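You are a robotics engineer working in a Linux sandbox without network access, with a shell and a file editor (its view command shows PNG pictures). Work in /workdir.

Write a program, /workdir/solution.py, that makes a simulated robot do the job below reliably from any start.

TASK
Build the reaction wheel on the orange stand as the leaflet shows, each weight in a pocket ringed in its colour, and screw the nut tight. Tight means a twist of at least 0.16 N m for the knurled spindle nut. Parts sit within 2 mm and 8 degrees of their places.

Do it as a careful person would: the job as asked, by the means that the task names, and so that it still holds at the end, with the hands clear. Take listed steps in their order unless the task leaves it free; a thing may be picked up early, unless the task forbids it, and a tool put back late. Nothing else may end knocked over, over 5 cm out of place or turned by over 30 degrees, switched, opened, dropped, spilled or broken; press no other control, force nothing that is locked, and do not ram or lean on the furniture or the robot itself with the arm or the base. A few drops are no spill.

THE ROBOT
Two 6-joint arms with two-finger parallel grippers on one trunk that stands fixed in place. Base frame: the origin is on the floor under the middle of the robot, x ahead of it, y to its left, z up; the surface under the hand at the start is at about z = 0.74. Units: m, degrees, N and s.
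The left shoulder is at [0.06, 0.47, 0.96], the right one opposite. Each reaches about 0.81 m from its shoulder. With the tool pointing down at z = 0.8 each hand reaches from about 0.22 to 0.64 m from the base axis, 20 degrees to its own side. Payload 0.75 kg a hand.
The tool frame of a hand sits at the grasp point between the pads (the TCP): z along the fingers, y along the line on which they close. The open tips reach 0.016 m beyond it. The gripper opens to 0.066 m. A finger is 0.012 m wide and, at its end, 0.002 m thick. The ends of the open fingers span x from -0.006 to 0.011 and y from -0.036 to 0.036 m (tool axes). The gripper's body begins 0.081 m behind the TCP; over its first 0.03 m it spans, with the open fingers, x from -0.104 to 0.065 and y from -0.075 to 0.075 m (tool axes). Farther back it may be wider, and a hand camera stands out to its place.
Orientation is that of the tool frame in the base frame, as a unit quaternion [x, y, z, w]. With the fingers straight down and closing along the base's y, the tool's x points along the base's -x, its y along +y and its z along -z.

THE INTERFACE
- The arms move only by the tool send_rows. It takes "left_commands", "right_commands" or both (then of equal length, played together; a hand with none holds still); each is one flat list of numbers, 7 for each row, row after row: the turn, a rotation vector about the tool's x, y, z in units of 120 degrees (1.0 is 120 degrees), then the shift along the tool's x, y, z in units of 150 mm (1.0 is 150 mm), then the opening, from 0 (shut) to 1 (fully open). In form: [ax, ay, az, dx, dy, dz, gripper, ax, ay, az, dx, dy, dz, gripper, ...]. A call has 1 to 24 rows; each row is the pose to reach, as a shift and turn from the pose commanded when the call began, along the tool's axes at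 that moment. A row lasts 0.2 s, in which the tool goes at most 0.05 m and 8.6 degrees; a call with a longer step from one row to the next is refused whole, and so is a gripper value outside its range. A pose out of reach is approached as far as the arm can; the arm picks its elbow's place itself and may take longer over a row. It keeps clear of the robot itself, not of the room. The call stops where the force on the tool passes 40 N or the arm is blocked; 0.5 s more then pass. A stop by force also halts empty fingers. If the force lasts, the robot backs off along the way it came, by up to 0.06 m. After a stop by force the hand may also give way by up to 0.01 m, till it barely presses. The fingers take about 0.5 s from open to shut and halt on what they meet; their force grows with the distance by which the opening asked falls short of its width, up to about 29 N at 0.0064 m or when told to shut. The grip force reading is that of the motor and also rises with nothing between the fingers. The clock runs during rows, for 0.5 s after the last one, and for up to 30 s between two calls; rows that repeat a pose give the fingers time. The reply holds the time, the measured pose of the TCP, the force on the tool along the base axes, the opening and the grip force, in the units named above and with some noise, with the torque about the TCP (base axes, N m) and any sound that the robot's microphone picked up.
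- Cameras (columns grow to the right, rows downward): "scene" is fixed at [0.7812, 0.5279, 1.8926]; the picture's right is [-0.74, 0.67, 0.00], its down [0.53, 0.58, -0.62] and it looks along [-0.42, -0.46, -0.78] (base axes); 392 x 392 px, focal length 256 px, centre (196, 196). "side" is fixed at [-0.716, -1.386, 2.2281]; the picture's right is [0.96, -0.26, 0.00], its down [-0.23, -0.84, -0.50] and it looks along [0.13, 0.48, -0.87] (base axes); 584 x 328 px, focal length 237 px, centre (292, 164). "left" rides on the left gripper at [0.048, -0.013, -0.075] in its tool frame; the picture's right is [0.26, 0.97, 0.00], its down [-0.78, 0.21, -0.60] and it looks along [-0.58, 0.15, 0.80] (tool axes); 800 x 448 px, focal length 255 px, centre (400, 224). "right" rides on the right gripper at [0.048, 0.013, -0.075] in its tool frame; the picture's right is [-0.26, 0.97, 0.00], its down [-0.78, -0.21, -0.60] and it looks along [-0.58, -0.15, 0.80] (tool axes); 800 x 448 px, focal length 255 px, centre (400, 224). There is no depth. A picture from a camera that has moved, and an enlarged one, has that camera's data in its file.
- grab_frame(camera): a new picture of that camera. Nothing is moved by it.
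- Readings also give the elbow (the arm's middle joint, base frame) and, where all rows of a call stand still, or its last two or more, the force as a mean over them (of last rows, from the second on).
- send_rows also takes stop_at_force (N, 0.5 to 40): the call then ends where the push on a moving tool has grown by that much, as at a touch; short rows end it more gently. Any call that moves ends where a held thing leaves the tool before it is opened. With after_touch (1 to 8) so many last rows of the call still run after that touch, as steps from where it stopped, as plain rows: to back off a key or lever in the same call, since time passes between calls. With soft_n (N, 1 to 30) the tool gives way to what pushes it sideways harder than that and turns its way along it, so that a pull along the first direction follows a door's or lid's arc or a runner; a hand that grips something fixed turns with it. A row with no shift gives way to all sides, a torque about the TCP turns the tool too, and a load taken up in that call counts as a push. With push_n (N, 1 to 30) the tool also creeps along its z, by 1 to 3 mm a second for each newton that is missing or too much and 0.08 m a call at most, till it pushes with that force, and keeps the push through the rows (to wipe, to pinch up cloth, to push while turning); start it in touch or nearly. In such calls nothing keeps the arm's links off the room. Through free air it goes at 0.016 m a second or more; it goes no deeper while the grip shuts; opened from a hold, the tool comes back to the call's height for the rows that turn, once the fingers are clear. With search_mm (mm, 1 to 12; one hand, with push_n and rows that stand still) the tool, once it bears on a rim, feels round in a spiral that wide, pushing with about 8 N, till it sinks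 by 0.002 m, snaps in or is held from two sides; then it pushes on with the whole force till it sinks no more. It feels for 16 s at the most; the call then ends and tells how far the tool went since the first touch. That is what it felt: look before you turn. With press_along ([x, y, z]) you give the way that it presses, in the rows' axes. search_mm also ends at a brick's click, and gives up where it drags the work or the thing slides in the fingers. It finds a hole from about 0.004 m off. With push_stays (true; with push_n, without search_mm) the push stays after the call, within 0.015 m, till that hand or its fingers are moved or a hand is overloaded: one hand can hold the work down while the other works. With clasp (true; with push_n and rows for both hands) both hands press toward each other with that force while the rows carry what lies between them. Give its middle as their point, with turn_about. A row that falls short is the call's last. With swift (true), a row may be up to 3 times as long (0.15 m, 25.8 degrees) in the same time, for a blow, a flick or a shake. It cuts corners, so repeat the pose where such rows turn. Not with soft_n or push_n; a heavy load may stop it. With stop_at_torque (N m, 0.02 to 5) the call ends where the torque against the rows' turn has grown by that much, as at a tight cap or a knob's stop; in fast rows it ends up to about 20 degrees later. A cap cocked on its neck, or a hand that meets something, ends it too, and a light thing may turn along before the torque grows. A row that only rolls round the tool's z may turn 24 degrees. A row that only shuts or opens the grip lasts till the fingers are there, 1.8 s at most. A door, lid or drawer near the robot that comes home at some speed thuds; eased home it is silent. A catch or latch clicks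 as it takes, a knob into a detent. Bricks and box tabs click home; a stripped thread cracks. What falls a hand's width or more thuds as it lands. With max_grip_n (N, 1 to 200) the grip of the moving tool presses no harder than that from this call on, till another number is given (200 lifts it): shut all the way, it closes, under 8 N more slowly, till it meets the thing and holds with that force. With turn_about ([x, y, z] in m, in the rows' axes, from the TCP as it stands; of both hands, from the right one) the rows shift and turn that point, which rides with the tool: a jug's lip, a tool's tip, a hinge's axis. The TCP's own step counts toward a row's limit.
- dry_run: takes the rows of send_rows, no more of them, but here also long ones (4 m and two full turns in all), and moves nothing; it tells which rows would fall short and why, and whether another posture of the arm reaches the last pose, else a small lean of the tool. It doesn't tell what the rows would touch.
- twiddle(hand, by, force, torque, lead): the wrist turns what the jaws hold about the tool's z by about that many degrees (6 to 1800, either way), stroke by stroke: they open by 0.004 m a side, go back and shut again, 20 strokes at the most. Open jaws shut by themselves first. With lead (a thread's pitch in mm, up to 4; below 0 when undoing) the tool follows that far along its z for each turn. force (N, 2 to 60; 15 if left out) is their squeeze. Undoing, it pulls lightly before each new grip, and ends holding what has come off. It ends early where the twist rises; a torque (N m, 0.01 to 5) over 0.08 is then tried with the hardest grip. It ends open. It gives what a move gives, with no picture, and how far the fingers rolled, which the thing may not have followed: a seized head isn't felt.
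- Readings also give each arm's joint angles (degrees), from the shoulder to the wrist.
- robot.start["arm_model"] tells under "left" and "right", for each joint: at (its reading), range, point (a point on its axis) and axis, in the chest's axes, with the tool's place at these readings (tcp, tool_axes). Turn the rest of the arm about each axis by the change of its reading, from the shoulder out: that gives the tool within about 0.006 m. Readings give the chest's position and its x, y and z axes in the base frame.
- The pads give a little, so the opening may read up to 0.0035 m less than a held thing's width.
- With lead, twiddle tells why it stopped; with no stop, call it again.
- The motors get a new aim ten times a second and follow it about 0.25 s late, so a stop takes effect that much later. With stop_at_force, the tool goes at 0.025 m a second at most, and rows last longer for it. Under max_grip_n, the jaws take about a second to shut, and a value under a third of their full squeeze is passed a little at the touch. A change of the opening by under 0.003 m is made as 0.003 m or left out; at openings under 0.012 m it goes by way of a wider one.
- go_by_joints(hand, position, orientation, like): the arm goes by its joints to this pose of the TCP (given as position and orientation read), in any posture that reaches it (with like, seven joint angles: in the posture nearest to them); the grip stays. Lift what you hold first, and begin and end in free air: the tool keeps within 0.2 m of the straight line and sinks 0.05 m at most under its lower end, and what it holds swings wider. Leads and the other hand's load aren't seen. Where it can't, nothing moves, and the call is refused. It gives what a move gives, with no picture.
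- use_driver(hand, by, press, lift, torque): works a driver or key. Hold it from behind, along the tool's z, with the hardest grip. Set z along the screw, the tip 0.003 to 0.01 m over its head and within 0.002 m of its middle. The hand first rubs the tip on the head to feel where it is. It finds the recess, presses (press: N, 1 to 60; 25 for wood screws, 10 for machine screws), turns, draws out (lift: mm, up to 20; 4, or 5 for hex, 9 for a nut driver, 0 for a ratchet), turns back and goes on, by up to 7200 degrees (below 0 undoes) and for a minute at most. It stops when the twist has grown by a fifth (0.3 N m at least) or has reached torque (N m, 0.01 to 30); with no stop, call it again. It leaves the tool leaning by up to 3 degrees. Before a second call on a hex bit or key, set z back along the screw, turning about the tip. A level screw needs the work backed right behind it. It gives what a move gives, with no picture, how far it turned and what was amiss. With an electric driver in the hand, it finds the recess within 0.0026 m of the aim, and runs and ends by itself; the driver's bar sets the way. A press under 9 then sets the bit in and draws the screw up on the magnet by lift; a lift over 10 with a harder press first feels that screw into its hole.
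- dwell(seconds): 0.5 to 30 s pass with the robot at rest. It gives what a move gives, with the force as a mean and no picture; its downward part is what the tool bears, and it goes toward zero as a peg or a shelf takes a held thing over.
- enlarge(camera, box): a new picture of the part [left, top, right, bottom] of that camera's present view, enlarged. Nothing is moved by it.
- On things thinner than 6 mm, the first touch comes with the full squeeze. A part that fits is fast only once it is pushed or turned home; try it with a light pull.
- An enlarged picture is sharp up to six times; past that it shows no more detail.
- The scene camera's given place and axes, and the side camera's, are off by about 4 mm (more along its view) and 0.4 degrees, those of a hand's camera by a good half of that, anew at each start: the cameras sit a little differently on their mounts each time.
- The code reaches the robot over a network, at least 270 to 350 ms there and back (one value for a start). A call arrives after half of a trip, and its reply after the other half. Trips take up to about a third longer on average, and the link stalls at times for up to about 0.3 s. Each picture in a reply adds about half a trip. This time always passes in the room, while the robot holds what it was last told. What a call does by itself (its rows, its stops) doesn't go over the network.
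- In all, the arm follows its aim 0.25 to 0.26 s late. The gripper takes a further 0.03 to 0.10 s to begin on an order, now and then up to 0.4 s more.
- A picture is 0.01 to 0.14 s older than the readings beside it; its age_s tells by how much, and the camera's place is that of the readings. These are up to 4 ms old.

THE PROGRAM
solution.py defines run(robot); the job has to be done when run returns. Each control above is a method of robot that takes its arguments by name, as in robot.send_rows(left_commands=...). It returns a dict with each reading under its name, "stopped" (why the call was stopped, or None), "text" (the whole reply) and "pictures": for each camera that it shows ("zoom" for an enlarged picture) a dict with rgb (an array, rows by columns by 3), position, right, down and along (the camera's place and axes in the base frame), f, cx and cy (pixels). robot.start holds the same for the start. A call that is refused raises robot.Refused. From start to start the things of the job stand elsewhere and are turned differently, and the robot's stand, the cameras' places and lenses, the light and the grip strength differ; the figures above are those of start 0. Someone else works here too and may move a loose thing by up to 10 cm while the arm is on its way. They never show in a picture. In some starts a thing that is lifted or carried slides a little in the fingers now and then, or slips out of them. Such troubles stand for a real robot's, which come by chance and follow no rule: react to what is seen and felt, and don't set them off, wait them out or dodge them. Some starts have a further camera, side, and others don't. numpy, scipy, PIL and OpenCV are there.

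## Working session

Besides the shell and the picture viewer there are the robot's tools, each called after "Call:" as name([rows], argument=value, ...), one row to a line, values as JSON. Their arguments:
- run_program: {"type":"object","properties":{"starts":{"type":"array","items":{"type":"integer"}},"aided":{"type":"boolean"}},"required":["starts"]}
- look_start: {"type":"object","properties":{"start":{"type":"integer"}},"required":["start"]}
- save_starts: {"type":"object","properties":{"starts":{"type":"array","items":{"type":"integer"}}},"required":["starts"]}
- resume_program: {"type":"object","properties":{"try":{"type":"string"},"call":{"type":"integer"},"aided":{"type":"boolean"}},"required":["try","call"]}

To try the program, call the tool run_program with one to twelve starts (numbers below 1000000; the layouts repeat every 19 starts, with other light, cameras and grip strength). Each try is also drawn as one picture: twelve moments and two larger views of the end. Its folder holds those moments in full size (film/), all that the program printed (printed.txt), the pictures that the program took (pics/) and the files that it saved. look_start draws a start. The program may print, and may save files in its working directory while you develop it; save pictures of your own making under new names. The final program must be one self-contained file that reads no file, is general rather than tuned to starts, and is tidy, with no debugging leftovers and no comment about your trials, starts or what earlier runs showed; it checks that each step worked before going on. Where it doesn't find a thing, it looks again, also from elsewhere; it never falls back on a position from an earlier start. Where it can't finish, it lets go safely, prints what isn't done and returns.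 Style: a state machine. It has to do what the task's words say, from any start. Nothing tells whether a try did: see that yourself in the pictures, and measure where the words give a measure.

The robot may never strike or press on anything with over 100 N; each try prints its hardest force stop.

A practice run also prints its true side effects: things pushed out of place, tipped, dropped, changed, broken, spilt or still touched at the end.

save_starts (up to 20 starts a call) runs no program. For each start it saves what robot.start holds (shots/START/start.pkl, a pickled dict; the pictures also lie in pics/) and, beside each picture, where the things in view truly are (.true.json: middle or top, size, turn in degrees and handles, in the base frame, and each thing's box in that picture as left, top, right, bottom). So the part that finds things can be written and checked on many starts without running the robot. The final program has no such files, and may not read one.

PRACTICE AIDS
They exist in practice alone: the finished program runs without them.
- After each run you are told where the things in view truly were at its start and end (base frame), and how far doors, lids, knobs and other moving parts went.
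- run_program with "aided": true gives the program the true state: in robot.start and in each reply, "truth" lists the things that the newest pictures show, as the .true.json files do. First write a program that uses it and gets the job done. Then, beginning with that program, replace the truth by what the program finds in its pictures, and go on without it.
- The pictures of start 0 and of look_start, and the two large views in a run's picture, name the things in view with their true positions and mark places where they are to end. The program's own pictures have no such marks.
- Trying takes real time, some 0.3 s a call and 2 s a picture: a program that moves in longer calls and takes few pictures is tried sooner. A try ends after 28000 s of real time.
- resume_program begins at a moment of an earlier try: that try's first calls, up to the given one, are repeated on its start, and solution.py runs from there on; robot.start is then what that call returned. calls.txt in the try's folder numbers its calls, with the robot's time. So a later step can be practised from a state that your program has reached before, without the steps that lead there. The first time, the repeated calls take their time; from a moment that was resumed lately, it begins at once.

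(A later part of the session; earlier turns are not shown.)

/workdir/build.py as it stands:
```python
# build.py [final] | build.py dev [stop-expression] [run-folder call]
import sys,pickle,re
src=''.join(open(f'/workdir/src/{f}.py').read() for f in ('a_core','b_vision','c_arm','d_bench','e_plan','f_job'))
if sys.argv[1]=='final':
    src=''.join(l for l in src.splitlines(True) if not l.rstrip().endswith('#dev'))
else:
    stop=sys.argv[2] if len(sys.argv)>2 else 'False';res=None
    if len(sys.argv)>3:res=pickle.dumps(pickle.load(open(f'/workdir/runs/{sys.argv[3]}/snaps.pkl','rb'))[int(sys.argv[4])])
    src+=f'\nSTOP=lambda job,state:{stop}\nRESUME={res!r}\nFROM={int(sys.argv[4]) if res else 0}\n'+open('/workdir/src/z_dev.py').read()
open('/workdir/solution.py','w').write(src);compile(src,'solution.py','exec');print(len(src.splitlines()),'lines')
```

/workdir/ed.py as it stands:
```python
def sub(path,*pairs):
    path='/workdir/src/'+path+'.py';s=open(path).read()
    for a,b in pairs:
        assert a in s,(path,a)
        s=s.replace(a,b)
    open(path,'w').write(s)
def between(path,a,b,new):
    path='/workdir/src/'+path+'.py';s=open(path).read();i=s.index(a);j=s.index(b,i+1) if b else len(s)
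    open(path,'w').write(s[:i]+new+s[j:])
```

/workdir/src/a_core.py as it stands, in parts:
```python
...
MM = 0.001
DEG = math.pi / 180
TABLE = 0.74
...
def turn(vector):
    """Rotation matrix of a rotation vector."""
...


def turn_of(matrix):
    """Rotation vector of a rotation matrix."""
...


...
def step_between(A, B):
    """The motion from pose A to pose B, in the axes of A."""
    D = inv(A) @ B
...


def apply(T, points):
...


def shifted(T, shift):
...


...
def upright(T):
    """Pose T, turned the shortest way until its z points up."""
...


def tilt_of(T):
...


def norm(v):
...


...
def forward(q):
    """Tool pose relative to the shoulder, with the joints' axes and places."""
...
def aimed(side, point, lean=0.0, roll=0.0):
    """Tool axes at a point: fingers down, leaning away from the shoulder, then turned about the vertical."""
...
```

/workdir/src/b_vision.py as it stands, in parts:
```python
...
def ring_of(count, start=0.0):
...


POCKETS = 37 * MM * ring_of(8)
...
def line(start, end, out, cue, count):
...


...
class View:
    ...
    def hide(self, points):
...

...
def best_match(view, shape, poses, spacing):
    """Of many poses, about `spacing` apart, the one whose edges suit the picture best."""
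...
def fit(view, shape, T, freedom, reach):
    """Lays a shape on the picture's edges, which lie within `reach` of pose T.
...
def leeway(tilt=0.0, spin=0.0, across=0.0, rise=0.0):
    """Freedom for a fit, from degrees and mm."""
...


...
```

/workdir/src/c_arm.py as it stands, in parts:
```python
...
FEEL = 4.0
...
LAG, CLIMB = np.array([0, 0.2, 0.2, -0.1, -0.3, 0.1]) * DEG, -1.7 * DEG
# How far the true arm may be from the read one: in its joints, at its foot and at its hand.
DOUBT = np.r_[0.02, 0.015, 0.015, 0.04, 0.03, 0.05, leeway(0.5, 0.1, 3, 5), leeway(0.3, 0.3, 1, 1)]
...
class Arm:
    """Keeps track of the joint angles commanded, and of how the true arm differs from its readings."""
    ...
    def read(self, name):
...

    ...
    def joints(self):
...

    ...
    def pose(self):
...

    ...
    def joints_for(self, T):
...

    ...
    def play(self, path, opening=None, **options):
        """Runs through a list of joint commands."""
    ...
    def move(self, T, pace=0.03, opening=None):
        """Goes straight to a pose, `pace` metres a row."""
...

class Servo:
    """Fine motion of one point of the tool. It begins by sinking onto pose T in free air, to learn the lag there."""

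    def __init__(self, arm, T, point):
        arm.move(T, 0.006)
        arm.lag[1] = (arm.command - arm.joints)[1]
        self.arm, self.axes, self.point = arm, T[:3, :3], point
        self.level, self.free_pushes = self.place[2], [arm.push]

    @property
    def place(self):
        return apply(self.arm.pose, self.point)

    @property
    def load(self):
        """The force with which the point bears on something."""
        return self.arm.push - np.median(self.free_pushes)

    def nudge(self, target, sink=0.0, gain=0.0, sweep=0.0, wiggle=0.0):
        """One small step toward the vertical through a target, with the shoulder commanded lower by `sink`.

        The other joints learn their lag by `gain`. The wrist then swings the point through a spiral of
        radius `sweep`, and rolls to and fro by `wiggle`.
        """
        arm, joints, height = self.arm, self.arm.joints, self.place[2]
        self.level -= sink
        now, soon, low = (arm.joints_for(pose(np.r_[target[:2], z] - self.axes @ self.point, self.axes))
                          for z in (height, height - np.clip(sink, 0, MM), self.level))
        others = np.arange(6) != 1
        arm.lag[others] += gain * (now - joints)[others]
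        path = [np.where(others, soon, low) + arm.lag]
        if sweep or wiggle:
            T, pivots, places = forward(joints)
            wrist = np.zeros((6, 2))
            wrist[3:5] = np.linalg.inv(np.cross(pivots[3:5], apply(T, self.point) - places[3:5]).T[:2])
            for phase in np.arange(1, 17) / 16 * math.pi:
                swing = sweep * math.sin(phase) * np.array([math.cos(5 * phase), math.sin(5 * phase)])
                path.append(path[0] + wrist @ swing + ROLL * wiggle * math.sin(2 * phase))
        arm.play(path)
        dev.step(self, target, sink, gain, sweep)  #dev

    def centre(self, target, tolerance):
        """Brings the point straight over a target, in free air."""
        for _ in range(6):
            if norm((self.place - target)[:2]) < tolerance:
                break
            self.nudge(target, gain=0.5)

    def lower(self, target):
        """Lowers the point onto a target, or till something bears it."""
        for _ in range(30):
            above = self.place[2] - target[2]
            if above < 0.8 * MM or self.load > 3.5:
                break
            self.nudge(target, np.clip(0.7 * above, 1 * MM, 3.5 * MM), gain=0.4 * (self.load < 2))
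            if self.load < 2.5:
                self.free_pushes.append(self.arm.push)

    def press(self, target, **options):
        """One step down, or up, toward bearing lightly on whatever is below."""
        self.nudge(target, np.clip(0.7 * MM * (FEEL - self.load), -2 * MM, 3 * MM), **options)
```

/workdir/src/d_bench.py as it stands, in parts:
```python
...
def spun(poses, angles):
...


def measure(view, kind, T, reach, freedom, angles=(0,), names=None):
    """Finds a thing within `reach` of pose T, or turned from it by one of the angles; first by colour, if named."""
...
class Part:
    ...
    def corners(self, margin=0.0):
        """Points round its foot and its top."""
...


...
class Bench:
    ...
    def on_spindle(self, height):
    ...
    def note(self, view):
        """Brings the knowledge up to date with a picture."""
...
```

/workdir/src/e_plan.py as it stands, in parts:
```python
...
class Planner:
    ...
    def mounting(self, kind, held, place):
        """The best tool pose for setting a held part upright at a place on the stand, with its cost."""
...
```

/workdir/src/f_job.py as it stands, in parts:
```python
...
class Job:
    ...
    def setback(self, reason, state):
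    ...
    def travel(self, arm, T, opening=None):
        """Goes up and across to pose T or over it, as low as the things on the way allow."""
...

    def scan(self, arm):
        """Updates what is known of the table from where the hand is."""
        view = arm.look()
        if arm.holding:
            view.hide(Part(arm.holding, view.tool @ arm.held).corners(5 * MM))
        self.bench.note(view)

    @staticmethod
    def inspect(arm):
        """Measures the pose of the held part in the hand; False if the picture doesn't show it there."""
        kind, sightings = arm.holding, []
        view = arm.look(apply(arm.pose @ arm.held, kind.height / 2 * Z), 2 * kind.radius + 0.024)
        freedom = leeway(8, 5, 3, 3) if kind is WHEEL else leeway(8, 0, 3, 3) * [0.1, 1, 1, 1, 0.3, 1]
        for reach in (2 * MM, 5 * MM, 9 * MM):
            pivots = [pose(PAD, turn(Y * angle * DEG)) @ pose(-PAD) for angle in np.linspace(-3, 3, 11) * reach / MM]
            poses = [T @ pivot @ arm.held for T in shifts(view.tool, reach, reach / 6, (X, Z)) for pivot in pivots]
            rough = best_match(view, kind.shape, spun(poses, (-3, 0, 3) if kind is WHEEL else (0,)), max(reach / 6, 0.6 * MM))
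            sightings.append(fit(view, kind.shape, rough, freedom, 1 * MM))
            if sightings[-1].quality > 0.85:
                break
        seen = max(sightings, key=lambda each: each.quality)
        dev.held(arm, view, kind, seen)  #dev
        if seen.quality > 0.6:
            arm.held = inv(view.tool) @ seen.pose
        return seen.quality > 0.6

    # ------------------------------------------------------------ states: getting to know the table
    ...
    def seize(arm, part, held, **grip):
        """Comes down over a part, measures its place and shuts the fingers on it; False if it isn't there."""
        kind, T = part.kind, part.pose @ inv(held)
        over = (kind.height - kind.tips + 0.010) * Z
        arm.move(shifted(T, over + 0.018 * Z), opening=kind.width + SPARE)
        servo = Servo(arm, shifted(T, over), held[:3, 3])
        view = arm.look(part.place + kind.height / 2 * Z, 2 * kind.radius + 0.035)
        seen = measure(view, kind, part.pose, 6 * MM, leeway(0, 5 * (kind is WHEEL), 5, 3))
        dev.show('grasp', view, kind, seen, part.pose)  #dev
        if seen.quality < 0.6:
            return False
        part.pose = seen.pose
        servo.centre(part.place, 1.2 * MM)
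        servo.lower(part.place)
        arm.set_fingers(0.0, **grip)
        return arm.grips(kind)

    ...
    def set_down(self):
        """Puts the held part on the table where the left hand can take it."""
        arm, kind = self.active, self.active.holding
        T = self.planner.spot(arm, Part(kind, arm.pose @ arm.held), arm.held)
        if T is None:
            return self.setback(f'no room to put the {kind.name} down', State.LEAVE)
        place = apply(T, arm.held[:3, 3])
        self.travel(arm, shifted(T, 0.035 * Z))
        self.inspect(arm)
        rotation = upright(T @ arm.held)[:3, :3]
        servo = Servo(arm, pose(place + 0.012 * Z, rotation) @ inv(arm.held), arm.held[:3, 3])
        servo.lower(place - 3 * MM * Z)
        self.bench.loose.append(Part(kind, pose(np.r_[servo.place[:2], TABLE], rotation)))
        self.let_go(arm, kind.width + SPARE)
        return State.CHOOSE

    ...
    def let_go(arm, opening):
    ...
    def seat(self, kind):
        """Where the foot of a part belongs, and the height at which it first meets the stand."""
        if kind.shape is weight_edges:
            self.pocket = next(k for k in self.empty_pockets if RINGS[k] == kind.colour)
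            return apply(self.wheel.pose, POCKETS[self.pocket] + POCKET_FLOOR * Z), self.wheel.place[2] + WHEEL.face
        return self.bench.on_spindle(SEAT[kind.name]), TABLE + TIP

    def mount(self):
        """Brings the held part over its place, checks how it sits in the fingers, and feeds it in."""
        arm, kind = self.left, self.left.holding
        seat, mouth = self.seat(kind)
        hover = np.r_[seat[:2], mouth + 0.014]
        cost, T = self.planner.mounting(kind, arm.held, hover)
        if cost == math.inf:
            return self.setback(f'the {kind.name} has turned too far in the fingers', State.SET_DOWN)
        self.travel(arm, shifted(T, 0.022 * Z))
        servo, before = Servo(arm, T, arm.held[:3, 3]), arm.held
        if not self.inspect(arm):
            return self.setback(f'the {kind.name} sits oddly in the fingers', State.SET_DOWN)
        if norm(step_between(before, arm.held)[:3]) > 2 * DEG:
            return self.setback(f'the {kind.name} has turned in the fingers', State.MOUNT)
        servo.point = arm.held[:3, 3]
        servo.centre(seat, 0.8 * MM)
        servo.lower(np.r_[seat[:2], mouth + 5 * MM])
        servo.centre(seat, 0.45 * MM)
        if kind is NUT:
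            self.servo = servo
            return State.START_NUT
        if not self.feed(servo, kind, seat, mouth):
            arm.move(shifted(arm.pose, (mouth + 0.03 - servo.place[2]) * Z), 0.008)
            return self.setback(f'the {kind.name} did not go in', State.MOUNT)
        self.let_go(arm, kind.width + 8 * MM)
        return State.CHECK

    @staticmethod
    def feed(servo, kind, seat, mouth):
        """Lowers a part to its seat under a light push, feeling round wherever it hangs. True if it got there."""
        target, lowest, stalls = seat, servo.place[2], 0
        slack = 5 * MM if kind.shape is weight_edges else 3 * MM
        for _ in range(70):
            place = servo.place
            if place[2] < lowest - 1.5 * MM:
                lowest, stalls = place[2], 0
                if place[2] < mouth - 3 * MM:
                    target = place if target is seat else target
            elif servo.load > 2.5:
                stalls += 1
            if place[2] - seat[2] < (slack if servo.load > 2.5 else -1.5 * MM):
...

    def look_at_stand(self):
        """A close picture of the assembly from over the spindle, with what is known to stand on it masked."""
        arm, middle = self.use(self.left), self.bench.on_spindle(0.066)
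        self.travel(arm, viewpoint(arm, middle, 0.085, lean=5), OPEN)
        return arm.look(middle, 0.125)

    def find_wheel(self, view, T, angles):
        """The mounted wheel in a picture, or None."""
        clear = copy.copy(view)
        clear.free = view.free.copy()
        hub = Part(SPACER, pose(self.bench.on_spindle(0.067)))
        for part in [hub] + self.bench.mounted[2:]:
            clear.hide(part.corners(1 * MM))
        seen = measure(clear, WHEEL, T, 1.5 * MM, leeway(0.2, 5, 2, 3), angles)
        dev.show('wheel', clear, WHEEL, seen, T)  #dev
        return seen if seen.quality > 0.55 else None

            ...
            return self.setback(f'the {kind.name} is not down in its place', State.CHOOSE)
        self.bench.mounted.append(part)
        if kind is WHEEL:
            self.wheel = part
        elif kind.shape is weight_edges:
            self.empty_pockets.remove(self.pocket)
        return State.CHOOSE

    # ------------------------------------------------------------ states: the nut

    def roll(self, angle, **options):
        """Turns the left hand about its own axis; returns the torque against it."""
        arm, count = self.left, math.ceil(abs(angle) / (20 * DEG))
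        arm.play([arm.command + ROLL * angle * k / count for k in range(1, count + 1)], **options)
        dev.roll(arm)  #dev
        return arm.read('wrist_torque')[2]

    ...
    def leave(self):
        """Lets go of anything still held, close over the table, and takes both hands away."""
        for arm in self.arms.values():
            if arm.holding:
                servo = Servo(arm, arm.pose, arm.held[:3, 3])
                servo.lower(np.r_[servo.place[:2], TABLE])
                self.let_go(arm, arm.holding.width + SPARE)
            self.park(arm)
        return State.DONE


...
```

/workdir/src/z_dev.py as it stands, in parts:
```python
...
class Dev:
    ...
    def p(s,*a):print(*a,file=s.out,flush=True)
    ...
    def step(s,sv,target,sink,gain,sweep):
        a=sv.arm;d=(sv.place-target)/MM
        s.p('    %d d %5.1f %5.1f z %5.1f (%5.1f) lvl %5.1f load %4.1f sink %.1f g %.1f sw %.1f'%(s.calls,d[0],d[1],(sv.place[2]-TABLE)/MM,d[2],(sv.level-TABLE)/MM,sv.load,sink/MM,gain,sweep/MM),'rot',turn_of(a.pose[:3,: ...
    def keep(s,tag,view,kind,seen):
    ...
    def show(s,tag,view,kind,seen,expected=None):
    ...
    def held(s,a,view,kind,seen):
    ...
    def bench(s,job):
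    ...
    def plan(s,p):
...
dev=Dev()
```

```bash
cd /workdir && cp -r src src_024 && python3 - <<'E'
exec(open('ed.py').read())
between('c_arm','class Servo:',None,'''class Servo:
    """Fine motion of one point of the tool: the shoulder lowers it, the base and the wrist steer it sideways.

    It begins by sinking onto pose T in free air, to learn the shoulder's lag there.
    """

    def __init__(self, arm, T, point):
        arm.move(T, 0.006)
        arm.lag[1] = (arm.command - arm.joints)[1]
        self.arm, self.axes, self.point = arm, T[:3, :3], point
        self.level, self.free_pushes, self.trim = self.place[2], [arm.push], np.zeros(2)

    @property
    def place(self):
        return apply(self.arm.pose, self.point)

    @property
    def load(self):
        """The force with which the point bears on something."""
        return self.arm.push - np.median(self.free_pushes)

    @property
    def sways(self):
        """How each joint moves the point."""
        T, axes, places = forward(self.arm.joints)
        return np.cross(axes, apply(T, self.point) - places)

    def miss(self, target):
        """The sideways error that would be left after the shoulder alone had made the last bit of the way down."""
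        drop, arc = np.clip(self.place[2] - target[2], 0, LAST_BIT), self.sways[1]
        return (target - self.place + drop * arc / arc[2])[:2]

    def joints_at(self, target, height):
        return self.arm.joints_for(pose(np.r_[target[:2], height] - self.axes @ self.point, self.axes))

    def nudge(self, target, sink=0.0, gain=0.0, sweep=0.0, wiggle=0.0):
        """One small step toward a target, with the shoulder commanded lower by `sink`, or held if that is None.

        The steering joints are trimmed by `gain` and helped over their friction. The wrist then swings the
        point through a spiral of radius `sweep`, and rolls to and fro by `wiggle`.
        """
        self.level -= sink or 0.0
        command, low = (self.joints_at(target, np.clip(target[2], z - LAST_BIT, z)) for z in (self.place[2], self.level))
        command[1:3] = self.joints_at(target, self.level)[1] - BRAKE * (sink is None), low[2]
        sways = self.sways[:, :2]
        wanted = np.linalg.solve(sways[STEER].T, self.miss(target))
        wanted *= np.abs(wanted) * norm(sways[STEER]) > 0.35 * MM
        self.trim = np.clip(self.trim + gain * wanted, -4 * FRICTION, 4 * FRICTION)
        command[STEER] += self.trim + FRICTION * np.sign(wanted)
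        path = [command + self.arm.lag]
        if sweep or wiggle:
            for phase in np.arange(1, 17) / 16 * math.pi:
                swing = sweep * math.sin(phase) * np.array([math.cos(5 * phase), math.sin(5 * phase)])
                path.append(path[0] + np.r_[0, 0, 0, np.linalg.solve(sways[3:5].T, swing), wiggle * math.sin(2 * phase)])
        self.arm.play(path)
        dev.step(self, target, sink, gain, sweep)  #dev

    def lower(self, target, tolerance):
        """Lowers the point onto a target, or till something bears it; it waits wherever it is out of line."""
        waits = 0
        for _ in range(40):
            above = self.place[2] - target[2]
            if above < 0.8 * MM or self.load > 3.5:
                break
            if norm(self.miss(target)) > tolerance + 0.3 * max(0.0, above - LAST_BIT) + 0.03 * MM * waits:
                waits += 1
                self.nudge(target, None, gain=0.5)
            else:
                self.nudge(target, np.clip(0.7 * above, 1.5 * MM, 3.5 * MM), gain=0.5)
                if self.load < 2.5:
                    self.free_pushes.append(self.arm.push)

    def press(self, target, **options):
        """One step down, or up, toward bearing lightly on whatever is below."""
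        self.nudge(target, np.clip(0.7 * MM * (FEEL - self.load), -2 * MM, 3 * MM), **options)
''')
sub('c_arm',("# How far the true arm","""# The joints that steer in fine motion, and how far a command must lead them before they move.
STEER, FRICTION = [0, 4], np.array([0.1, 0.25]) * DEG
BRAKE, LAST_BIT = 0.5 * DEG, 7 * MM
# How far the true arm"""))
sub('f_job',("""        servo.centre(part.place, 1.2 * MM)
        servo.lower(part.place)
""","""        servo.lower(part.place, 1.2 * MM)
"""),("servo.lower(place - 3 * MM * Z)","servo.lower(place - 3 * MM * Z, 5 * MM)"),("servo.lower(np.r_[servo.place[:2], TABLE])","servo.lower(np.r_[servo.place[:2], TABLE], 5 * MM)"))
between('f_job','    def mount(self):','    def look_at_stand','''    def mount(self):
        """Brings the held part over its place, checks how it sits in the fingers, and feeds it in."""
        arm, kind = self.left, self.left.holding
        seat, mouth = self.seat(kind)
        cost, T = self.planner.mounting(kind, arm.held, mouth + 0.014 * Z)
        if cost == math.inf:
            return self.setback(f'the {kind.name} has turned too far in the fingers', State.SET_DOWN)
        self.travel(arm, shifted(T, 0.022 * Z))
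        servo, before = Servo(arm, T, arm.held[:3, 3]), arm.held
        if not self.inspect(arm):
            return self.setback(f'the {kind.name} sits oddly in the fingers', State.SET_DOWN)
        if norm(step_between(before, arm.held)[:3]) > 2 * DEG:
            return self.setback(f'the {kind.name} has turned in the fingers', State.MOUNT)
        if kind.shape is weight_edges:
            self.find_wheel(self.look(arm, self.wheel.place + WHEEL.face * Z, 0.11))
            seat, mouth = self.seat(kind)
        servo.point = arm.held[:3, 3]
        servo.lower(mouth, 0.6 * MM)
        if kind is NUT:
            self.servo = servo
            return State.START_NUT
        if self.feed(servo, kind, seat, mouth):
            seen = self.sight_seated(arm.look(seat + kind.height / 2 * Z, 2 * kind.radius + 0.03), kind)
            if seen and seen.place[2] < mouth[2] - 3 * MM:
                self.let_go(arm, kind.width + 8 * MM)
                return State.CHECK
        arm.move(shifted(arm.pose, (mouth[2] + 0.03 - servo.place[2]) * Z), 0.008)
        self.inspect(arm)
        return self.setback(f'the {kind.name} did not go in', State.MOUNT)

    @staticmethod
    def feed(servo, kind, seat, mouth):
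        """Lowers a part to its seat under a light push, feeling round wherever it hangs. True if it got there."""
        lowest, stalls = servo.place[2], 0
        slack = 5 * MM if kind.shape is weight_edges else 3 * MM
        for _ in range(70):
            height = servo.place[2]
            inside = height < mouth[2] - 2 * MM
            if height < lowest - 1.5 * MM:
                lowest, stalls = height, 0
            elif servo.load > 2.5:
                stalls += 1
            if height - seat[2] < (slack if servo.load > 2.5 else -1.5 * MM):
                return True
            if stalls > (8 if inside else 4):
                break
            sweep = min(0.5 * MM * stalls, 1.5 * MM) * (stalls > 1)
            wiggle = 3 * DEG * stalls * (kind is WHEEL and inside)
            servo.press(mouth, gain=0.3 * (servo.load < 2), sweep=sweep, wiggle=wiggle)
        return False

''')
sub('f_job',('''and the height at which it first meets the stand."""''','''and where it first meets the stand."""'''),
("""            return apply(self.wheel.pose, POCKETS[self.pocket] + POCKET_FLOOR * Z), self.wheel.place[2] + WHEEL.face
        return self.bench.on_spindle(SEAT[kind.name]), TABLE + TIP
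""","""            return apply(self.wheel.pose, POCKETS[self.pocket] + np.outer([POCKET_FLOOR, WHEEL.face], Z))
        return self.bench.on_spindle(SEAT[kind.name]), self.bench.on_spindle(TIP)
"""),
('''    def scan(self, arm):
        """Updates what is known of the table from where the hand is."""
        view = arm.look()
        if arm.holding:
            view.hide(Part(arm.holding, view.tool @ arm.held).corners(5 * MM))
        self.bench.note(view)
''','''    @staticmethod
    def look(arm, point=None, size=0.0):
        """A picture from the hand, with whatever it holds masked."""
        view = arm.look(point, size)
        if arm.holding:
            view.hide(Part(arm.holding, view.tool @ arm.held).corners(2 * MM))
        return view

    def scan(self, arm):
        """Updates what is known of the table from where the hand is."""
        self.bench.note(self.look(arm))
'''))
between('f_job','    def find_wheel(self','    # ------------------------------------------------------------ states: the nut','''    def find_wheel(self, view):
        """Measures the mounted wheel anew, as it has some play on the spindle; False if it isn't seen."""
        clear = copy.copy(view)
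        clear.free = view.free.copy()
        hub = Part(SPACER, pose(self.bench.on_spindle(0.067)))
        for part in [hub] + self.bench.mounted[2:]:
            clear.hide(part.corners(1 * MM))
        seen = measure(clear, WHEEL, self.wheel.pose, 1.5 * MM, leeway(0.2, 5, 2, 3), range(-12, 13, 2))
        dev.show('wheel', clear, WHEEL, seen, self.wheel.pose)  #dev
        if seen.quality > 0.55:
            self.wheel.pose = upright(seen.pose)
        return seen.quality > 0.55

    def sight_seated(self, view, kind):
        """The part that a picture shows upright at a seat or over it, or None."""
        seat, mouth = self.seat(kind)
        rotation = self.bench.stand[:3, :3] @ turn(Z * 90 * DEG)
        heights = np.arange(-2 * MM, mouth[2] - seat[2] + 2 * MM, MM)
        poses = spun([pose(seat + height * Z, rotation) for height in heights], range(-14, 15, 2) if kind is WHEEL else (0,))
        shape = cap_edges if kind.shape is weight_edges else kind.shape
        freedom = leeway(1, 5, 2, 3) if kind is WHEEL else leeway(3, 0, 1, 1)
        seen = fit(view, shape, best_match(view, shape, poses, MM), freedom, 1.5 * MM)
        dev.show('check', view, kind._replace(shape=shape), seen, pose(seat, rotation))  #dev
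        in_line = norm((seen.pose[:3, 3] - seat)[:2]) < 2.5 * MM and tilt_of(seen.pose) < 8 * DEG
        return Part(kind, upright(seen.pose)) if seen.quality > 0.55 and in_line else None

    def check(self):
        """Looks whether the part that was let go last sits in its place."""
        kind = self.plan.part.kind
        view = self.look_at_stand()
        if kind.shape is weight_edges and not self.find_wheel(view):
            return self.setback('the wheel is not to be seen', State.CHECK)
        part = self.sight_seated(view, kind)
        if part is None:
            return self.setback(f'the {kind.name} is not on the stand', State.RECOVER)
        if part.place[2] > self.seat(kind)[0][2] + (4.5 * MM if kind.shape is weight_edges else 2.5 * MM):
            self.bench.loose.append(part)
            return self.setback(f'the {kind.name} is not down in its place', State.CHOOSE)
        self.bench.mounted.append(part)
        if kind is WHEEL:
            self.wheel = part
        elif kind.shape is weight_edges:
            self.empty_pockets.remove(self.pocket)
        return State.CHOOSE

''')
sub('z_dev',("""        s.p('    %d d %5.1f %5.1f z %5.1f (%5.1f) lvl %5.1f load %4.1f sink %.1f g %.1f sw %.1f'%(s.calls,d[0],d[1],(sv.place[2]-TABLE)/MM,d[2],(sv.level-TABLE)/MM,sv.load,sink/MM,gain,sweep/MM),'rot',turn_of(a.pose[:3,:3]@sv.axes.T)/DEG,'F',a.read('ft_force'))""",
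"""        R=turn(-Z*a.joints[0]);d=R@d;m=-R[:2,:2]@sv.miss(target)/MM
        s.p('    %d m %5.1f %5.1f z %5.1f (%5.1f) lvl %5.1f load %4.1f sink %4.1f g %.1f sw %.1f'%(s.calls,m[0],m[1],(sv.place[2]-TABLE)/MM,d[2],(sv.level-TABLE)/MM,sv.load,(sink or 0)/MM,gain,sweep/MM),'trim',sv.trim/FRICTION,'rot',R@turn_of(a.pose[:3,:3]@sv.axes.T)/DEG)"""))
E
grep -n '^== ' runs/024_start2/log.txt | sed -n 8,22p; python3 build.py dev "job.setbacks>4 or len(job.empty_pockets)<4" 024_start2 183
```

```text
54:== CHECK call 113 t183
56:== CHOOSE call 115 t184
58:== APPROACH call 115 t184
59:== GRASP call 117 t189
72:== MOUNT call 133 t208
99:== CHECK call 164 t247
101:== CHOOSE call 166 t248
103:== APPROACH call 166 t248
104:== GRASP call 168 t251
116:== MOUNT call 183 t270
150:== MOUNT call 219 t343
153:== MOUNT call 222 t346
171:== CHECK call 244 t373
174:== CHOOSE call 247 t376
176:== APPROACH call 247 t376
1481 lines
```

Call:
resume_program(try="024_start2", call=183, aided=true)

```text
start 2: the program ran to its end; ended at 606 s after 255 calls; force stops 0; side effects: none; picture: runs/028_start2/film.png
truly, at the start (base frame, m): spacer ring middle [0.385, 0.199, 0.745], turned -86.0 degrees; pocketed reaction wheel middle [0.565, 0.341, 0.751], turned -38.0 degrees; brass rim weight middle [0.399, 0.042, 0.75], turned -60.0 degrees; steel rim weight middle [0.54, 0.008, 0.75], turned -87.0 degrees; aluminium rim weight middle [0.338, -0.079, 0.75], turned -116.0 degrees; steel rim weight middle [0.503, -0.071, 0.75], turned -117.0 degrees; brass rim weight middle [0.371, -0.099, 0.75], turned -103.0 degrees; steel rim weight middle [0.388, -0.134, 0.75], turned -122.0 degrees; aluminium rim weight middle [0.576, -0.003, 0.75], turned -116.0 degrees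; clamp disc middle [0.587, -0.112, 0.746], turned -101.0 degrees; knurled spindle nut middle [0.6, 0.153, 0.747], turned -94.0 degrees
truly, at the end (base frame, m): pocketed reaction wheel middle [0.492, 0.11, 0.805], turned -91.0 degrees; brass rim weight middle [0.493, 0.147, 0.807], turned -44.0 degrees; steel rim weight middle [0.54, 0.008, 0.75], turned -87.0 degrees; aluminium rim weight middle [0.455, 0.111, 0.807], turned -96.0 degrees; steel rim weight middle [0.466, 0.085, 0.807], turned -90.0 degrees; brass rim weight middle [0.491, 0.073, 0.807], turned -84.0 degrees; steel rim weight middle [0.467, 0.137, 0.807], turned -83.0 degrees; aluminium rim weight middle [0.576, -0.003, 0.75], turned -116.0 degrees; steel rim weight middle [0.577, 0.037, 0.75], turned -61.0 degrees; clamp disc middle [0.587, -0.112, 0.746], turned -101.0 degrees; knurled spindle nut middle [0.6, 0.153, 0.747], turned -94.0 degrees; leaflet middle [0.781, 0.172, 0.873], turned -97.0 degrees
real 330 s, cpu 9 s, 438 calls, 42 pictures
```

```bash
cd /workdir && tr -s ' ' < runs/028_start2/log.txt | cut -c1-140 | sed -n 1,135p
```

```text
== MOUNT call 185 
 #0 held brass weight q 0.92 seen 0.68 foot [ 5.7 0.1 27.2] change [ 0.1 -0. -0.3] [-0.1 -0.1 0. ] gap 0.0125 31.3
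 #1 wheel wheel q 0.99 seen 0.51 off [0.1 0.1 0.7] [ 0. 0.1 -0. ]
 191 m -0.7 -2.8 z 81.5 ( 14.0) lvl 79.9 load -0.1 sink 3.5 g 0.5 sw 0.0 trim [1.5 0.4] rot [-0.4 -0.4 -0.3]
 192 m 1.5 -1.6 z 80.6 ( 13.2) lvl 79.9 load -1.0 sink 0.0 g 0.5 sw 0.0 trim [3. 0.1] rot [-0.1 -1. -0.2]
 193 m 0.4 -0.8 z 77.8 ( 10.3) lvl 76.4 load -0.7 sink 3.5 g 0.5 sw 0.0 trim [3.8 0.9] rot [-0.1 -0.6 -0. ]
 194 m -0.9 -0.8 z 73.8 ( 6.3) lvl 72.9 load 1.7 sink 3.5 g 0.5 sw 0.0 trim [4. 1.1] rot [-0.1 -0.3 -0. ]
 195 m 0.8 -0.7 z 73.8 ( 6.3) lvl 72.9 load -0.8 sink 0.0 g 0.5 sw 0.0 trim [4. 0.6] rot [-0.2 -0.8 0.2]
 196 m 0.7 -0.7 z 73.5 ( 6.0) lvl 72.9 load -1.1 sink 0.0 g 0.5 sw 0.0 trim [4. 1.] rot [-0.2 -0.8 0.1]
 197 m 0.2 -0.5 z 73.7 ( 6.2) lvl 72.9 load -0.8 sink 0.0 g 0.5 sw 0.0 trim [4. 1.4] rot [-0.2 -0.7 0.1]
 198 m 0.1 0.9 z 71.4 ( 3.9) lvl 69.4 load 0.6 sink 3.5 g 0.5 sw 0.0 trim [4. 1.4] rot [-0.2 -0.4 0.1]
 199 m -0.4 0.8 z 71.0 ( 3.5) lvl 69.4 load -0.6 sink 0.0 g 0.5 sw 0.0 trim [3.5 1.4] rot [-0. -0.2 0.2]
 200 m -0.3 0.2 z 70.9 ( 3.4) lvl 69.4 load -0.6 sink 0.0 g 0.5 sw 0.0 trim [3.1 1.2] rot [-0. -0.2 0.2]
 201 m -1.2 -0.2 z 65.8 ( -1.6) lvl 67.0 load -0.1 sink 2.4 g 0.5 sw 0.0 trim [3.1 1.2] rot [-0.1 0.4 0.1]
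 202 m -0.9 -0.3 z 62.7 ( -4.7) lvl 64.2 load 0.3 sink 2.8 g 0.3 sw 0.0 trim [3.1 0.8] rot [-0.2 0.6 0.2]
 203 m 0.9 -0.3 z 62.4 ( -5.0) lvl 61.6 load 0.4 sink 2.6 g 0.3 sw 0.0 trim [3.1 0.5] rot [-0.1 0.2 0.2]
 204 m 0.5 -0.4 z 61.1 ( -6.3) lvl 59.1 load 1.1 sink 2.5 g 0.3 sw 0.0 trim [3.1 0.8] rot [-0.2 0.2 0.2]
 205 m -0.7 -0.5 z 58.6 ( -8.8) lvl 57.1 load 0.8 sink 2.1 g 0.3 sw 0.0 trim [3.2 1. ] rot [-0.2 0.4 -0. ]
 206 m 0.5 0.1 z 56.9 (-10.5) lvl 54.9 load 3.0 sink 2.2 g 0.3 sw 0.0 trim [3.4 0.7] rot [-0.2 0.2 0.1]
 #2 check brass weight q 0.94 seen 0.62 off [ 0.2 -0.3 -1.4] [-0.3 0.5 0. ]
== CHECK call 209 t302
 #3 wheel wheel q 0.96 seen 0.98 off [-0.2 -0.4 -0.7] [-0. -0. -1.1]
 #4 check brass weight q 0.88 seen 1.00 off [ 0.8 -0. 1.4] [ 1.4 -2.5 -0. ]
== CHOOSE call 212 t304
 plan left red weight [337.3 -79.5 740. ] cost 0.1 lean 15 joints [-63. 57.1 54.7 -0.6 53.2 1.8] None
== APPROACH call 212 t304
== GRASP call 214 t308
 #5 grasp red weight q 0.96 seen 1.00 off [-0.3 0.3 1.5] [-0. -0. -0.]
 218 m 1.0 -1.3 z 18.3 ( 16.8) lvl 15.2 load 0.5 sink 3.5 g 0.5 sw 0.0 trim [1. 0.] rot [ 0.3 -0.3 -0.3]
 219 m -2.0 -0.7 z 13.3 ( 11.8) lvl 11.7 load 0.2 sink 3.5 g 0.5 sw 0.0 trim [1.6 0.5] rot [ 0.3 0.1 -0.1]
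 220 m -0.1 -0.1 z 10.6 ( 9.1) lvl 8.2 load -0.3 sink 3.5 g 0.5 sw 0.0 trim [ 2. -0.5] rot [ 0.2 -0.4 -0. ]
 221 m 2.1 -0.1 z 10.3 ( 8.8) lvl 4.7 load -0.9 sink 3.5 g 0.5 sw 0.0 trim [ 2. -0.5] rot [ 0.1 -1. -0.1]
 222 m 1.2 0.1 z 9.9 ( 8.4) lvl 4.7 load -1.5 sink 0.0 g 0.5 sw 0.0 trim [2. 0.6] rot [ 0.2 -0.7 -0.2]
 223 m -1.2 0.1 z 5.1 ( 3.6) lvl 1.2 load 0.4 sink 3.5 g 0.5 sw 0.0 trim [2. 1.2] rot [ 0.2 0.1 -0.2]
 224 m 1.1 0.3 z 3.0 ( 1.5) lvl -1.3 load 0.1 sink 2.5 g 0.5 sw 0.0 trim [2. 0.6] rot [ 0.3 -0.2 -0.2]
 225 m -1.9 0.6 z -1.3 ( -2.8) lvl -2.8 load -1.4 sink 1.5 g 0.5 sw 0.0 trim [2. 1.2] rot [ 0.3 0.7 -0.2]
 #6 held red weight q 0.96 seen 0.68 foot [ 4.4 -0.1 25. ] change [-0.9 -0.1 0.3] [-0. -0.5 0. ] gap 0.0125 31.1
== MOUNT call 228 t326
 #7 held red weight q 0.96 seen 0.68 foot [ 4.6 -0.2 24.7] change [ 0.2 -0.1 -0.3] [ 0.1 0.1 -0. ] gap 0.0125 31.0
 #8 wheel wheel q 0.99 seen 0.40 off [ 0.1 -0.2 0.6] [-0. 0.1 -0. ]
 233 m -0.5 -2.1 z 84.7 ( 17.3) lvl 84.4 load -1.9 sink 3.5 g 0.5 sw 0.0 trim [1.1 0.7] rot [-0. -0.2 0.1]
 234 m -0.8 -1.3 z 81.4 ( 14.0) lvl 80.9 load -0.4 sink 3.5 g 0.5 sw 0.0 trim [2.3 0.5] rot [-0.3 -0. -0. ]
 235 m 2.2 -1.1 z 79.7 ( 12.3) lvl 77.4 load 0.2 sink 3.5 g 0.5 sw 0.0 trim [3. 0.] rot [-0.2 -1. -0.1]
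 236 m 1.7 -0.8 z 78.9 ( 11.5) lvl 77.4 load 0.2 sink 0.0 g 0.5 sw 0.0 trim [3.6 1.2] rot [-0.3 -0.8 -0.1]
 237 m -2.8 -0.6 z 74.1 ( 6.7) lvl 73.9 load -0.6 sink 3.5 g 0.5 sw 0.0 trim [4. 2.1] rot [-0.3 0.5 0.2]
 238 m 1.1 0.5 z 74.6 ( 7.2) lvl 73.9 load -0.9 sink 0.0 g 0.5 sw 0.0 trim [4. 0.6] rot [-0.3 -0.6 0.2]
 239 m 1.5 0.5 z 74.6 ( 7.2) lvl 73.9 load -1.3 sink 0.0 g 0.5 sw 0.0 trim [3.8 1.2] rot [ 0. -0.7 0.2]
 240 m -0.6 0.2 z 72.5 ( 5.1) lvl 73.9 load -0.6 sink 0.0 g 0.5 sw 0.0 trim [3.5 2. ] rot [-0. -0.2 0.2]
 241 m 0.5 -0.2 z 72.2 ( 4.8) lvl 70.4 load -0.5 sink 3.5 g 0.5 sw 0.0 trim [3.5 1.7] rot [-0.1 -0.5 0.3]
 242 m -0.4 -0.1 z 69.6 ( 2.2) lvl 67.0 load -0.1 sink 3.4 g 0.5 sw 0.0 trim [3.5 1.9] rot [-0.1 -0. 0.3]
 243 m -0.8 -0.1 z 66.7 ( -0.7) lvl 65.5 load -0.2 sink 1.5 g 0.5 sw 0.0 trim [3.5 1.7] rot [-0.2 0.3 0.2]
 244 m 0.1 -0.4 z 65.3 ( -2.1) lvl 62.6 load -0.1 sink 2.9 g 0.3 sw 0.0 trim [3.5 1.5] rot [-0.2 0.1 0.3]
 245 m -1.7 0.2 z 61.1 ( -6.3) lvl 59.7 load 0.9 sink 2.9 g 0.3 sw 0.0 trim [3.6 1.5] rot [-0.2 0.7 0.3]
 246 m -0.9 0.8 z 59.2 ( -8.2) lvl 57.4 load 1.4 sink 2.2 g 0.3 sw 0.0 trim [3.6 1. ] rot [0. 0.5 0.4]
 247 m -0.5 -0.4 z 57.9 ( -9.5) lvl 55.6 load 3.2 sink 1.9 g 0.3 sw 0.0 trim [3.4 0.7] rot [-0.1 0.4 0. ]
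 #9 check red weight q 1.00 seen 0.60 off [-0.1 -0.2 -0.9] [-0. -0. 0.]
== CHECK call 250 t353
 #10 wheel wheel q 0.97 seen 0.89 off [ 0.1 0.3 -0.5] [-0. 0.1 0.5]
 #11 check red weight q 0.95 seen 1.00 off [ 0.1 -0.3 1.2] [-1.4 -0.5 -0. ]
== CHOOSE call 252 t354
 plan left brass weight [370.9 -98.6 740. ] cost 3.1 lean 25 joints [-61.1 57.8 55.7 -0.5 41.5 1.7] None
== APPROACH call 252 t354
== GRASP call 254 t358
 #12 grasp brass weight q 1.00 seen 1.00 off [-0.3 0.5 1.3] [ 0. -0. 0.]
 258 m 1.3 -1.3 z 18.8 ( 17.5) lvl 16.1 load 0.2 sink 3.5 g 0.5 sw 0.0 trim [1. 0.] rot [ 0.3 -0.6 -0.2]
 259 m 0.5 -1.5 z 15.7 ( 14.4) lvl 12.6 load -0.1 sink 3.5 g 0.5 sw 0.0 trim [1.5 0.7] rot [ 0.3 -0.3 -0.2]
 260 m -1.3 0.3 z 10.8 ( 9.5) lvl 9.1 load 0.6 sink 3.5 g 0.5 sw 0.0 trim [2.2 1. ] rot [ 0.4 -0. -0.3]
 261 m -0.5 -0.1 z 5.0 ( 3.7) lvl 5.6 load 0.3 sink 3.5 g 0.5 sw 0.0 trim [2.2 0.3] rot [ 0.1 0.1 -0.4]
 262 m 0.2 -0.1 z 3.1 ( 1.8) lvl 3.1 load 0.3 sink 2.6 g 0.5 sw 0.0 trim [ 2.2 -0. ] rot [ 0.1 0.1 -0.4]
 263 m 1.7 1.1 z 2.5 ( 1.2) lvl 1.6 load 0.0 sink 1.5 g 0.5 sw 0.0 trim [ 2.2 -0. ] rot [ 0.2 -0.2 0. ]
 264 m -0.7 1.1 z 0.4 ( -1.0) lvl 1.6 load 0.1 sink 0.0 g 0.5 sw 0.0 trim [1.7 0.9] rot [ 0.2 0.4 -0. ]
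 #13 held brass weight q 1.00 seen 0.70 foot [ 9.3 -0.5 26.7] change [ 0.3 -0.5 -0.3] [ 0.9 -0.2 -0.4] gap 0.0125 31.0
== MOUNT call 267 t374
 #14 held brass weight q 0.93 seen 0.73 foot [ 9.3 -0.4 26.7] change [0. 0.1 0. ] [-0.1 0. 0. ] gap 0.0125 30.5
 #15 wheel wheel q 0.96 seen 0.62 off [-0.2 -0.2 0.3] [-0. -0. 0.]
 272 m 0.6 -1.2 z 83.4 ( 16.2) lvl 80.7 load 0.1 sink 3.5 g 0.5 sw 0.0 trim [1.6 0. ] rot [ 0.1 -0.5 -0.2]
 273 m -1.8 -1.1 z 79.2 ( 12.0) lvl 77.2 load -0.1 sink 3.5 g 0.5 sw 0.0 trim [2.2 0.3] rot [-0. -0.1 0.1]
 274 m 0.5 0.1 z 76.4 ( 9.2) lvl 73.7 load -0.7 sink 3.5 g 0.5 sw 0.0 trim [ 2.8 -0.7] rot [-0.2 -0.7 0.1]
 275 m -0.0 0.9 z 72.4 ( 5.2) lvl 70.2 load -0.5 sink 3.5 g 0.5 sw 0.0 trim [ 2.8 -0.4] rot [ 0. -0.5 0.3]
 276 m 0.0 -0.3 z 72.1 ( 4.9) lvl 70.2 load -0.8 sink 0.0 g 0.5 sw 0.0 trim [ 2.3 -0.4] rot [-0.1 -0.4 -0.1]
 277 m 1.5 -0.3 z 70.0 ( 2.8) lvl 66.7 load 0.2 sink 3.4 g 0.5 sw 0.0 trim [ 2.3 -0.4] rot [-0.1 -0.6 -0. ]
 278 m 0.6 -0.2 z 68.7 ( 1.5) lvl 66.7 load -1.0 sink 0.0 g 0.5 sw 0.0 trim [2.3 0.5] rot [-0.1 -0.2 0. ]
 279 m 0.1 -0.4 z 68.1 ( 1.0) lvl 65.2 load -1.7 sink 1.5 g 0.5 sw 0.0 trim [2.3 0.8] rot [-0.2 -0.1 0.1]
 280 m -0.2 -0.5 z 66.4 ( -0.7) lvl 63.7 load 0.3 sink 1.5 g 0.5 sw 0.0 trim [2.5 0.8] rot [-0.2 0.1 -0.1]
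 281 m -0.2 0.0 z 64.2 ( -2.9) lvl 61.1 load -1.2 sink 2.6 g 0.3 sw 0.0 trim [2.7 0.8] rot [-0.2 0. 0. ]
 282 m -1.4 -0.2 z 59.9 ( -7.2) lvl 58.1 load 0.8 sink 3.0 g 0.3 sw 0.0 trim [2.7 0.8] rot [-0.1 0.4 0.1]
 283 m 0.8 0.2 z 58.6 ( -8.5) lvl 55.9 load 0.8 sink 2.2 g 0.3 sw 0.0 trim [2.7 0.3] rot [-0. -0.1 0. ]
 284 m -0.1 0.5 z 57.5 ( -9.6) lvl 53.6 load 1.5 sink 2.3 g 0.3 sw 0.0 trim [2.7 0.6] rot [0.1 0.2 0.1]
 285 m -0.5 0.4 z 56.9 (-10.2) lvl 51.9 load 3.0 sink 1.7 g 0.3 sw 0.0 trim [2.5 0.6] rot [0. 0.3 0.1]
 #16 check brass weight q 0.84 seen 0.62 off [-0.1 1. -0.9] [ 1.4 -0.8 0. ]
== CHECK call 288 t401
 #17 wheel wheel q 0.95 seen 0.86 off [-0.3 0.2 0.2] [-0. 0. -2.6]
 #18 check brass weight q 0.92 seen 1.00 off [-0.1 -0.5 1.7] [-2.3 -0.9 0. ]
== CHOOSE call 290 t403
 plan right steel weight [ 387.7 -134. 740. ] cost 100.3 lean 15 joints [ 44.6 32.1 105.2 3.5 26.6 -2.1] [320.9 -25.3 740. ]
== APPROACH call 290 t403
== GRASP call 294 t408
 #19 grasp steel weight q 0.96 seen 1.00 off [-1.1 -0.3 1.2] [ 0. -0. -0.]
 298 m -1.3 0.5 z 22.9 ( 21.7) lvl 22.0 load -0.2 sink 3.5 g 0.5 sw 0.0 trim [-0.8 0. ] rot [ 0.4 -0.6 0.1]
 299 m -2.5 0.7 z 18.4 ( 17.2) lvl 18.5 load 0.5 sink 3.5 g 0.5 sw 0.0 trim [-1.1 -0.7] rot [ 0.5 -0.4 0.1]
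 300 m 0.3 -0.3 z 15.0 ( 13.8) lvl 15.0 load 0.1 sink 3.5 g 0.5 sw 0.0 trim [-1.4 -2. ] rot [ 0.3 -0.9 -0.4]
 301 m -0.8 -0.3 z 11.5 ( 10.3) lvl 11.5 load -0.2 sink 3.5 g 0.5 sw 0.0 trim [-1.4 -2. ] rot [ 0.4 -0.8 -0.4]
 302 m -0.3 -0.4 z 6.8 ( 5.6) lvl 8.0 load 0.6 sink 3.5 g 0.5 sw 0.0 trim [-1.4 -2.4] rot [ 0.2 -0.7 0.1]
 303 m 1.5 -0.4 z 4.8 ( 3.6) lvl 4.5 load 1.1 sink 3.5 g 0.5 sw 0.0 trim [-1.1 -2.4] rot [ 0.2 -0.9 0.1]
 304 m 1.8 -0.1 z 4.5 ( 3.3) lvl 4.5 load -1.5 sink 0.0 g 0.5 sw 0.0 trim [-1.1 -1.6] rot [ 0.2 -0.9 0.1]
 305 m -0.0 -0.7 z 4.1 ( 2.9) lvl 4.5 load -1.2 sink 0.0 g 0.5 sw 0.0 trim [-1.1 -0.7] rot [ 0.1 -0.5 -0. ]
 306 m -0.2 1.2 z 2.6 ( 1.4) lvl 2.4 load 0.6 sink 2.0 g 0.5 sw 0.0 trim [-0.7 -0.7] rot [ 0.1 -0.3 -0.2]
 307 m -0.8 0.5 z 0.1 ( -1.1) lvl 0.9 load -0.6 sink 1.5 g 0.5 sw 0.0 trim [-1.4 -0.7] rot [ 0.4 -0. -0.1]
 #20 held steel weight q 1.00 seen 0.61 foot [ 6.2 -0. 25.8] change [ 0.4 -0. -0.1] [ 0.3 -0.1 -0.1] gap 0.0125 31.0
== SET_DOWN call 310 t408
 #21 held steel weight q 0.98 seen 0.61 foot [ 6.2 0. 25.8] change [-0. 0. 0.] [-0.2 -0. 0. ] gap 0.0125 31.0
 314 m -2.2 -0.3 z 4.0 ( 7.0) lvl 6.3 load 0.7 sink 3.5 g 0.5 sw 0.0 trim [ 0. -3.2] rot [-0.1 -0.5 0.1]
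 315 m 0.5 0.6 z 0.9 ( 3.9) lvl 2.8 load 1.1 sink 3.5 g 0.5 sw 0.0 trim [ 0.3 -4. ] rot [-0.1 -0.9 -0. ]
 316 m 1.2 0.6 z 0.9 ( 3.9) lvl 0.1 load 2.6 sink 2.7 g 0.5 sw 0.0 trim [-0.1 -3.7] rot [ 0.1 -1. 0.2]
 317 m 1.3 0.5 z 0.8 ( 3.8) lvl -2.6 load 7.0 sink 2.8 g 0.5 sw 0.0 trim [-0.5 -3.1] rot [ 0.2 -0.9 -0.1]
== CHOOSE call 319 t408
 plan left steel weight [322.1 -22.6 740. ] cost 0.1 lean 15 joints [-61.7 45.4 78.3 -0.6 41.3 1.7] None
== APPROACH call 319 t408
== GRASP call 323 t454
 #22 grasp steel weight q 0.96 seen 1.00 off [0.4 0.7 1.5] [ 0. -0. 0.]
 327 m 0.8 -1.2 z 20.7 ( 19.3) lvl 18.4 load -0.8 sink 3.5 g 0.5 sw 0.0 trim [0.5 0.7] rot [ 0.3 -0.2 -0.1]
 328 m -0.2 -1.1 z 17.8 ( 16.4) lvl 14.9 load -0.5 sink 3.5 g 0.5 sw 0.0 trim [1.1 1.2] rot [ 0.4 -0.4 -0.1]
 329 m -2.5 0.3 z 14.5 ( 13.1) lvl 11.4 load -0.1 sink 3.5 g 0.5 sw 0.0 trim [1.7 1.2] rot [ 0.4 0.2 -0.1]
 330 m 0.8 0.7 z 11.8 ( 10.4) lvl 7.9 load 0.5 sink 3.5 g 0.5 sw 0.0 trim [ 1.7 -0.2] rot [ 0.4 -0.7 -0.2]
 331 m -0.9 0.5 z 7.8 ( 6.4) lvl 4.4 load -0.6 sink 3.5 g 0.5 sw 0.0 trim [1.3 0.3] rot [ 0.3 -0.2 -0.2]
 332 m 2.2 -0.2 z 5.6 ( 4.2) lvl 0.9 load 0.0 sink 3.5 g 0.5 sw 0.0 trim [ 1.1 -0.2] rot [ 0.2 -0.9 -0.1]
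 333 m 0.1 0.0 z 4.9 ( 3.4) lvl 0.9 load -0.4 sink 0.0 g 0.5 sw 0.0 trim [1.1 0.9] rot [ 0.2 -0.2 -0.1]
 334 m -0.6 -0.1 z -0.1 ( -1.6) lvl -1.5 load 0.8 sink 2.4 g 0.5 sw 0.0 trim [1.1 0.9] rot [ 0.3 0.3 -0. ]
 #23 held steel weight q 0.98 seen 0.68 foot [ 6.8 -0.1 26.5] change [ 0.3 -0.1 0.4] [-0.3 -0.1 0.1] gap 0.0125 31.5
== MOUNT call 337 t472
 #24 held steel weight q 1.00 seen 0.68 foot [ 6.9 -0.1 26.3] change [ 0.1 -0. -0.2] [ 0.1 -0. -0. ] gap 0.0125 31.0
 #25 wheel wheel q 0.97 seen 0.34 off [ 0.5 -0. -0.3] [0.1 0. 0. ]
 343 m -0.8 -1.7 z 85.9 ( 18.9) lvl 84.5 load 1.3 sink 3.5 g 0.5 sw 0.0 trim [2. 0.8] rot [-0.2 -0.2 -0.2]
 344 m 0.6 -0.4 z 82.8 ( 15.8) lvl 81.0 load 0.7 sink 3.5 g 0.5 sw 0.0 trim [2.9 0.4] rot [-0. -0.4 0.2]
 345 m -1.8 -0.6 z 78.2 ( 11.2) lvl 77.5 load -0.6 sink 3.5 g 0.5 sw 0.0 trim [3.1 0.7] rot [-0.1 0.1 0.2]
```

```bash
cd /workdir && python3 - <<'E'
exec(open('ed.py').read())
sub('c_arm',("self.trim = np.clip(self.trim + gain * wanted, -4 * FRICTION, 4 * FRICTION)","self.trim = np.clip(self.trim + gain * wanted, -TRIM, TRIM)"),
("STEER, FRICTION = [0, 4], np.array([0.1, 0.25]) * DEG","STEER, FRICTION, TRIM, GAIN = [0, 4], np.array([0.1, 0.25]) * DEG, np.array([0.6, 1.3]) * DEG, 0.5"),("gain=0.5","gain=GAIN"))
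E
cat > src/x11.py <<'E'

import pickle
class dev:
    L=[]
    def step(s,target,sink,gain,sweep):
        R=turn(-Z*s.arm.joints[0]);dev.L.append(np.r_[R@(s.place-target)/MM,(sink or 0)/MM,s.arm.joints/DEG,s.arm.command/DEG])
def run(robot):
    global FRICTION,GAIN
    a=Arm(robot,'left');out=[];rng=np.random.default_rng(1);foot=np.array([6,0,26.])*MM
    for k in range(18):
      for n,(fr,g) in enumerate([((0.1,0.25),0.5),((0.1,0.12),0.4),((0.06,0.0),0.4),((0.1,0.2),0.2)]):
        FRICTION=np.array(fr)*DEG;GAIN=g
        p=np.array([0.49,0.11,0.87])+0.037*ring_of(8)[k%8];R=aimed('left',p,(15,25)[k%3==0]*DEG);T=pose(p+0.014*Z-R@foot,R)
        a.move(shifted(T,[-0.02,-0.03,0.022]));a.move(shifted(T,0.022*Z));s=Servo(a,T,foot);dev.L=[]
        s.lower(p,0.6*MM)
        while s.place[2]>p[2]-1.5*MM:s.press(p,gain=0.3)
        out.append((n,np.array(dev.L)))
    pickle.dump(out,open('log.pkl','wb'))
E
cat src/a_core.py src/b_vision.py src/c_arm.py src/x11.py > solution.py
cat > an11.py <<'E'
import pickle,sys,numpy as np
np.set_printoptions(precision=2,suppress=True,linewidth=200)
D=[e for r in sys.argv[1:] for e in pickle.load(open(f'/workdir/runs/{r}/log.pkl','rb'))]
for n in sorted({e[0] for e in D}):
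    E=[];N=[]
    for m,L in D:
        if m!=n:continue
        i=np.argmax(L[:,2]<-0.5);w=(L[i-1,2]+0.5)/(L[i-1,2]-L[i,2]);E.append(L[i-1,:2]*(1-w)+L[i,:2]*w);N.append(len(L))
    E=np.array(E);r=np.hypot(*E.T);print(n,len(E),'mean',E.mean(0),'sd',E.std(0),'worst',np.sort(r)[-5:],'calls',np.mean(N))
E
```

```text
(no output)
```

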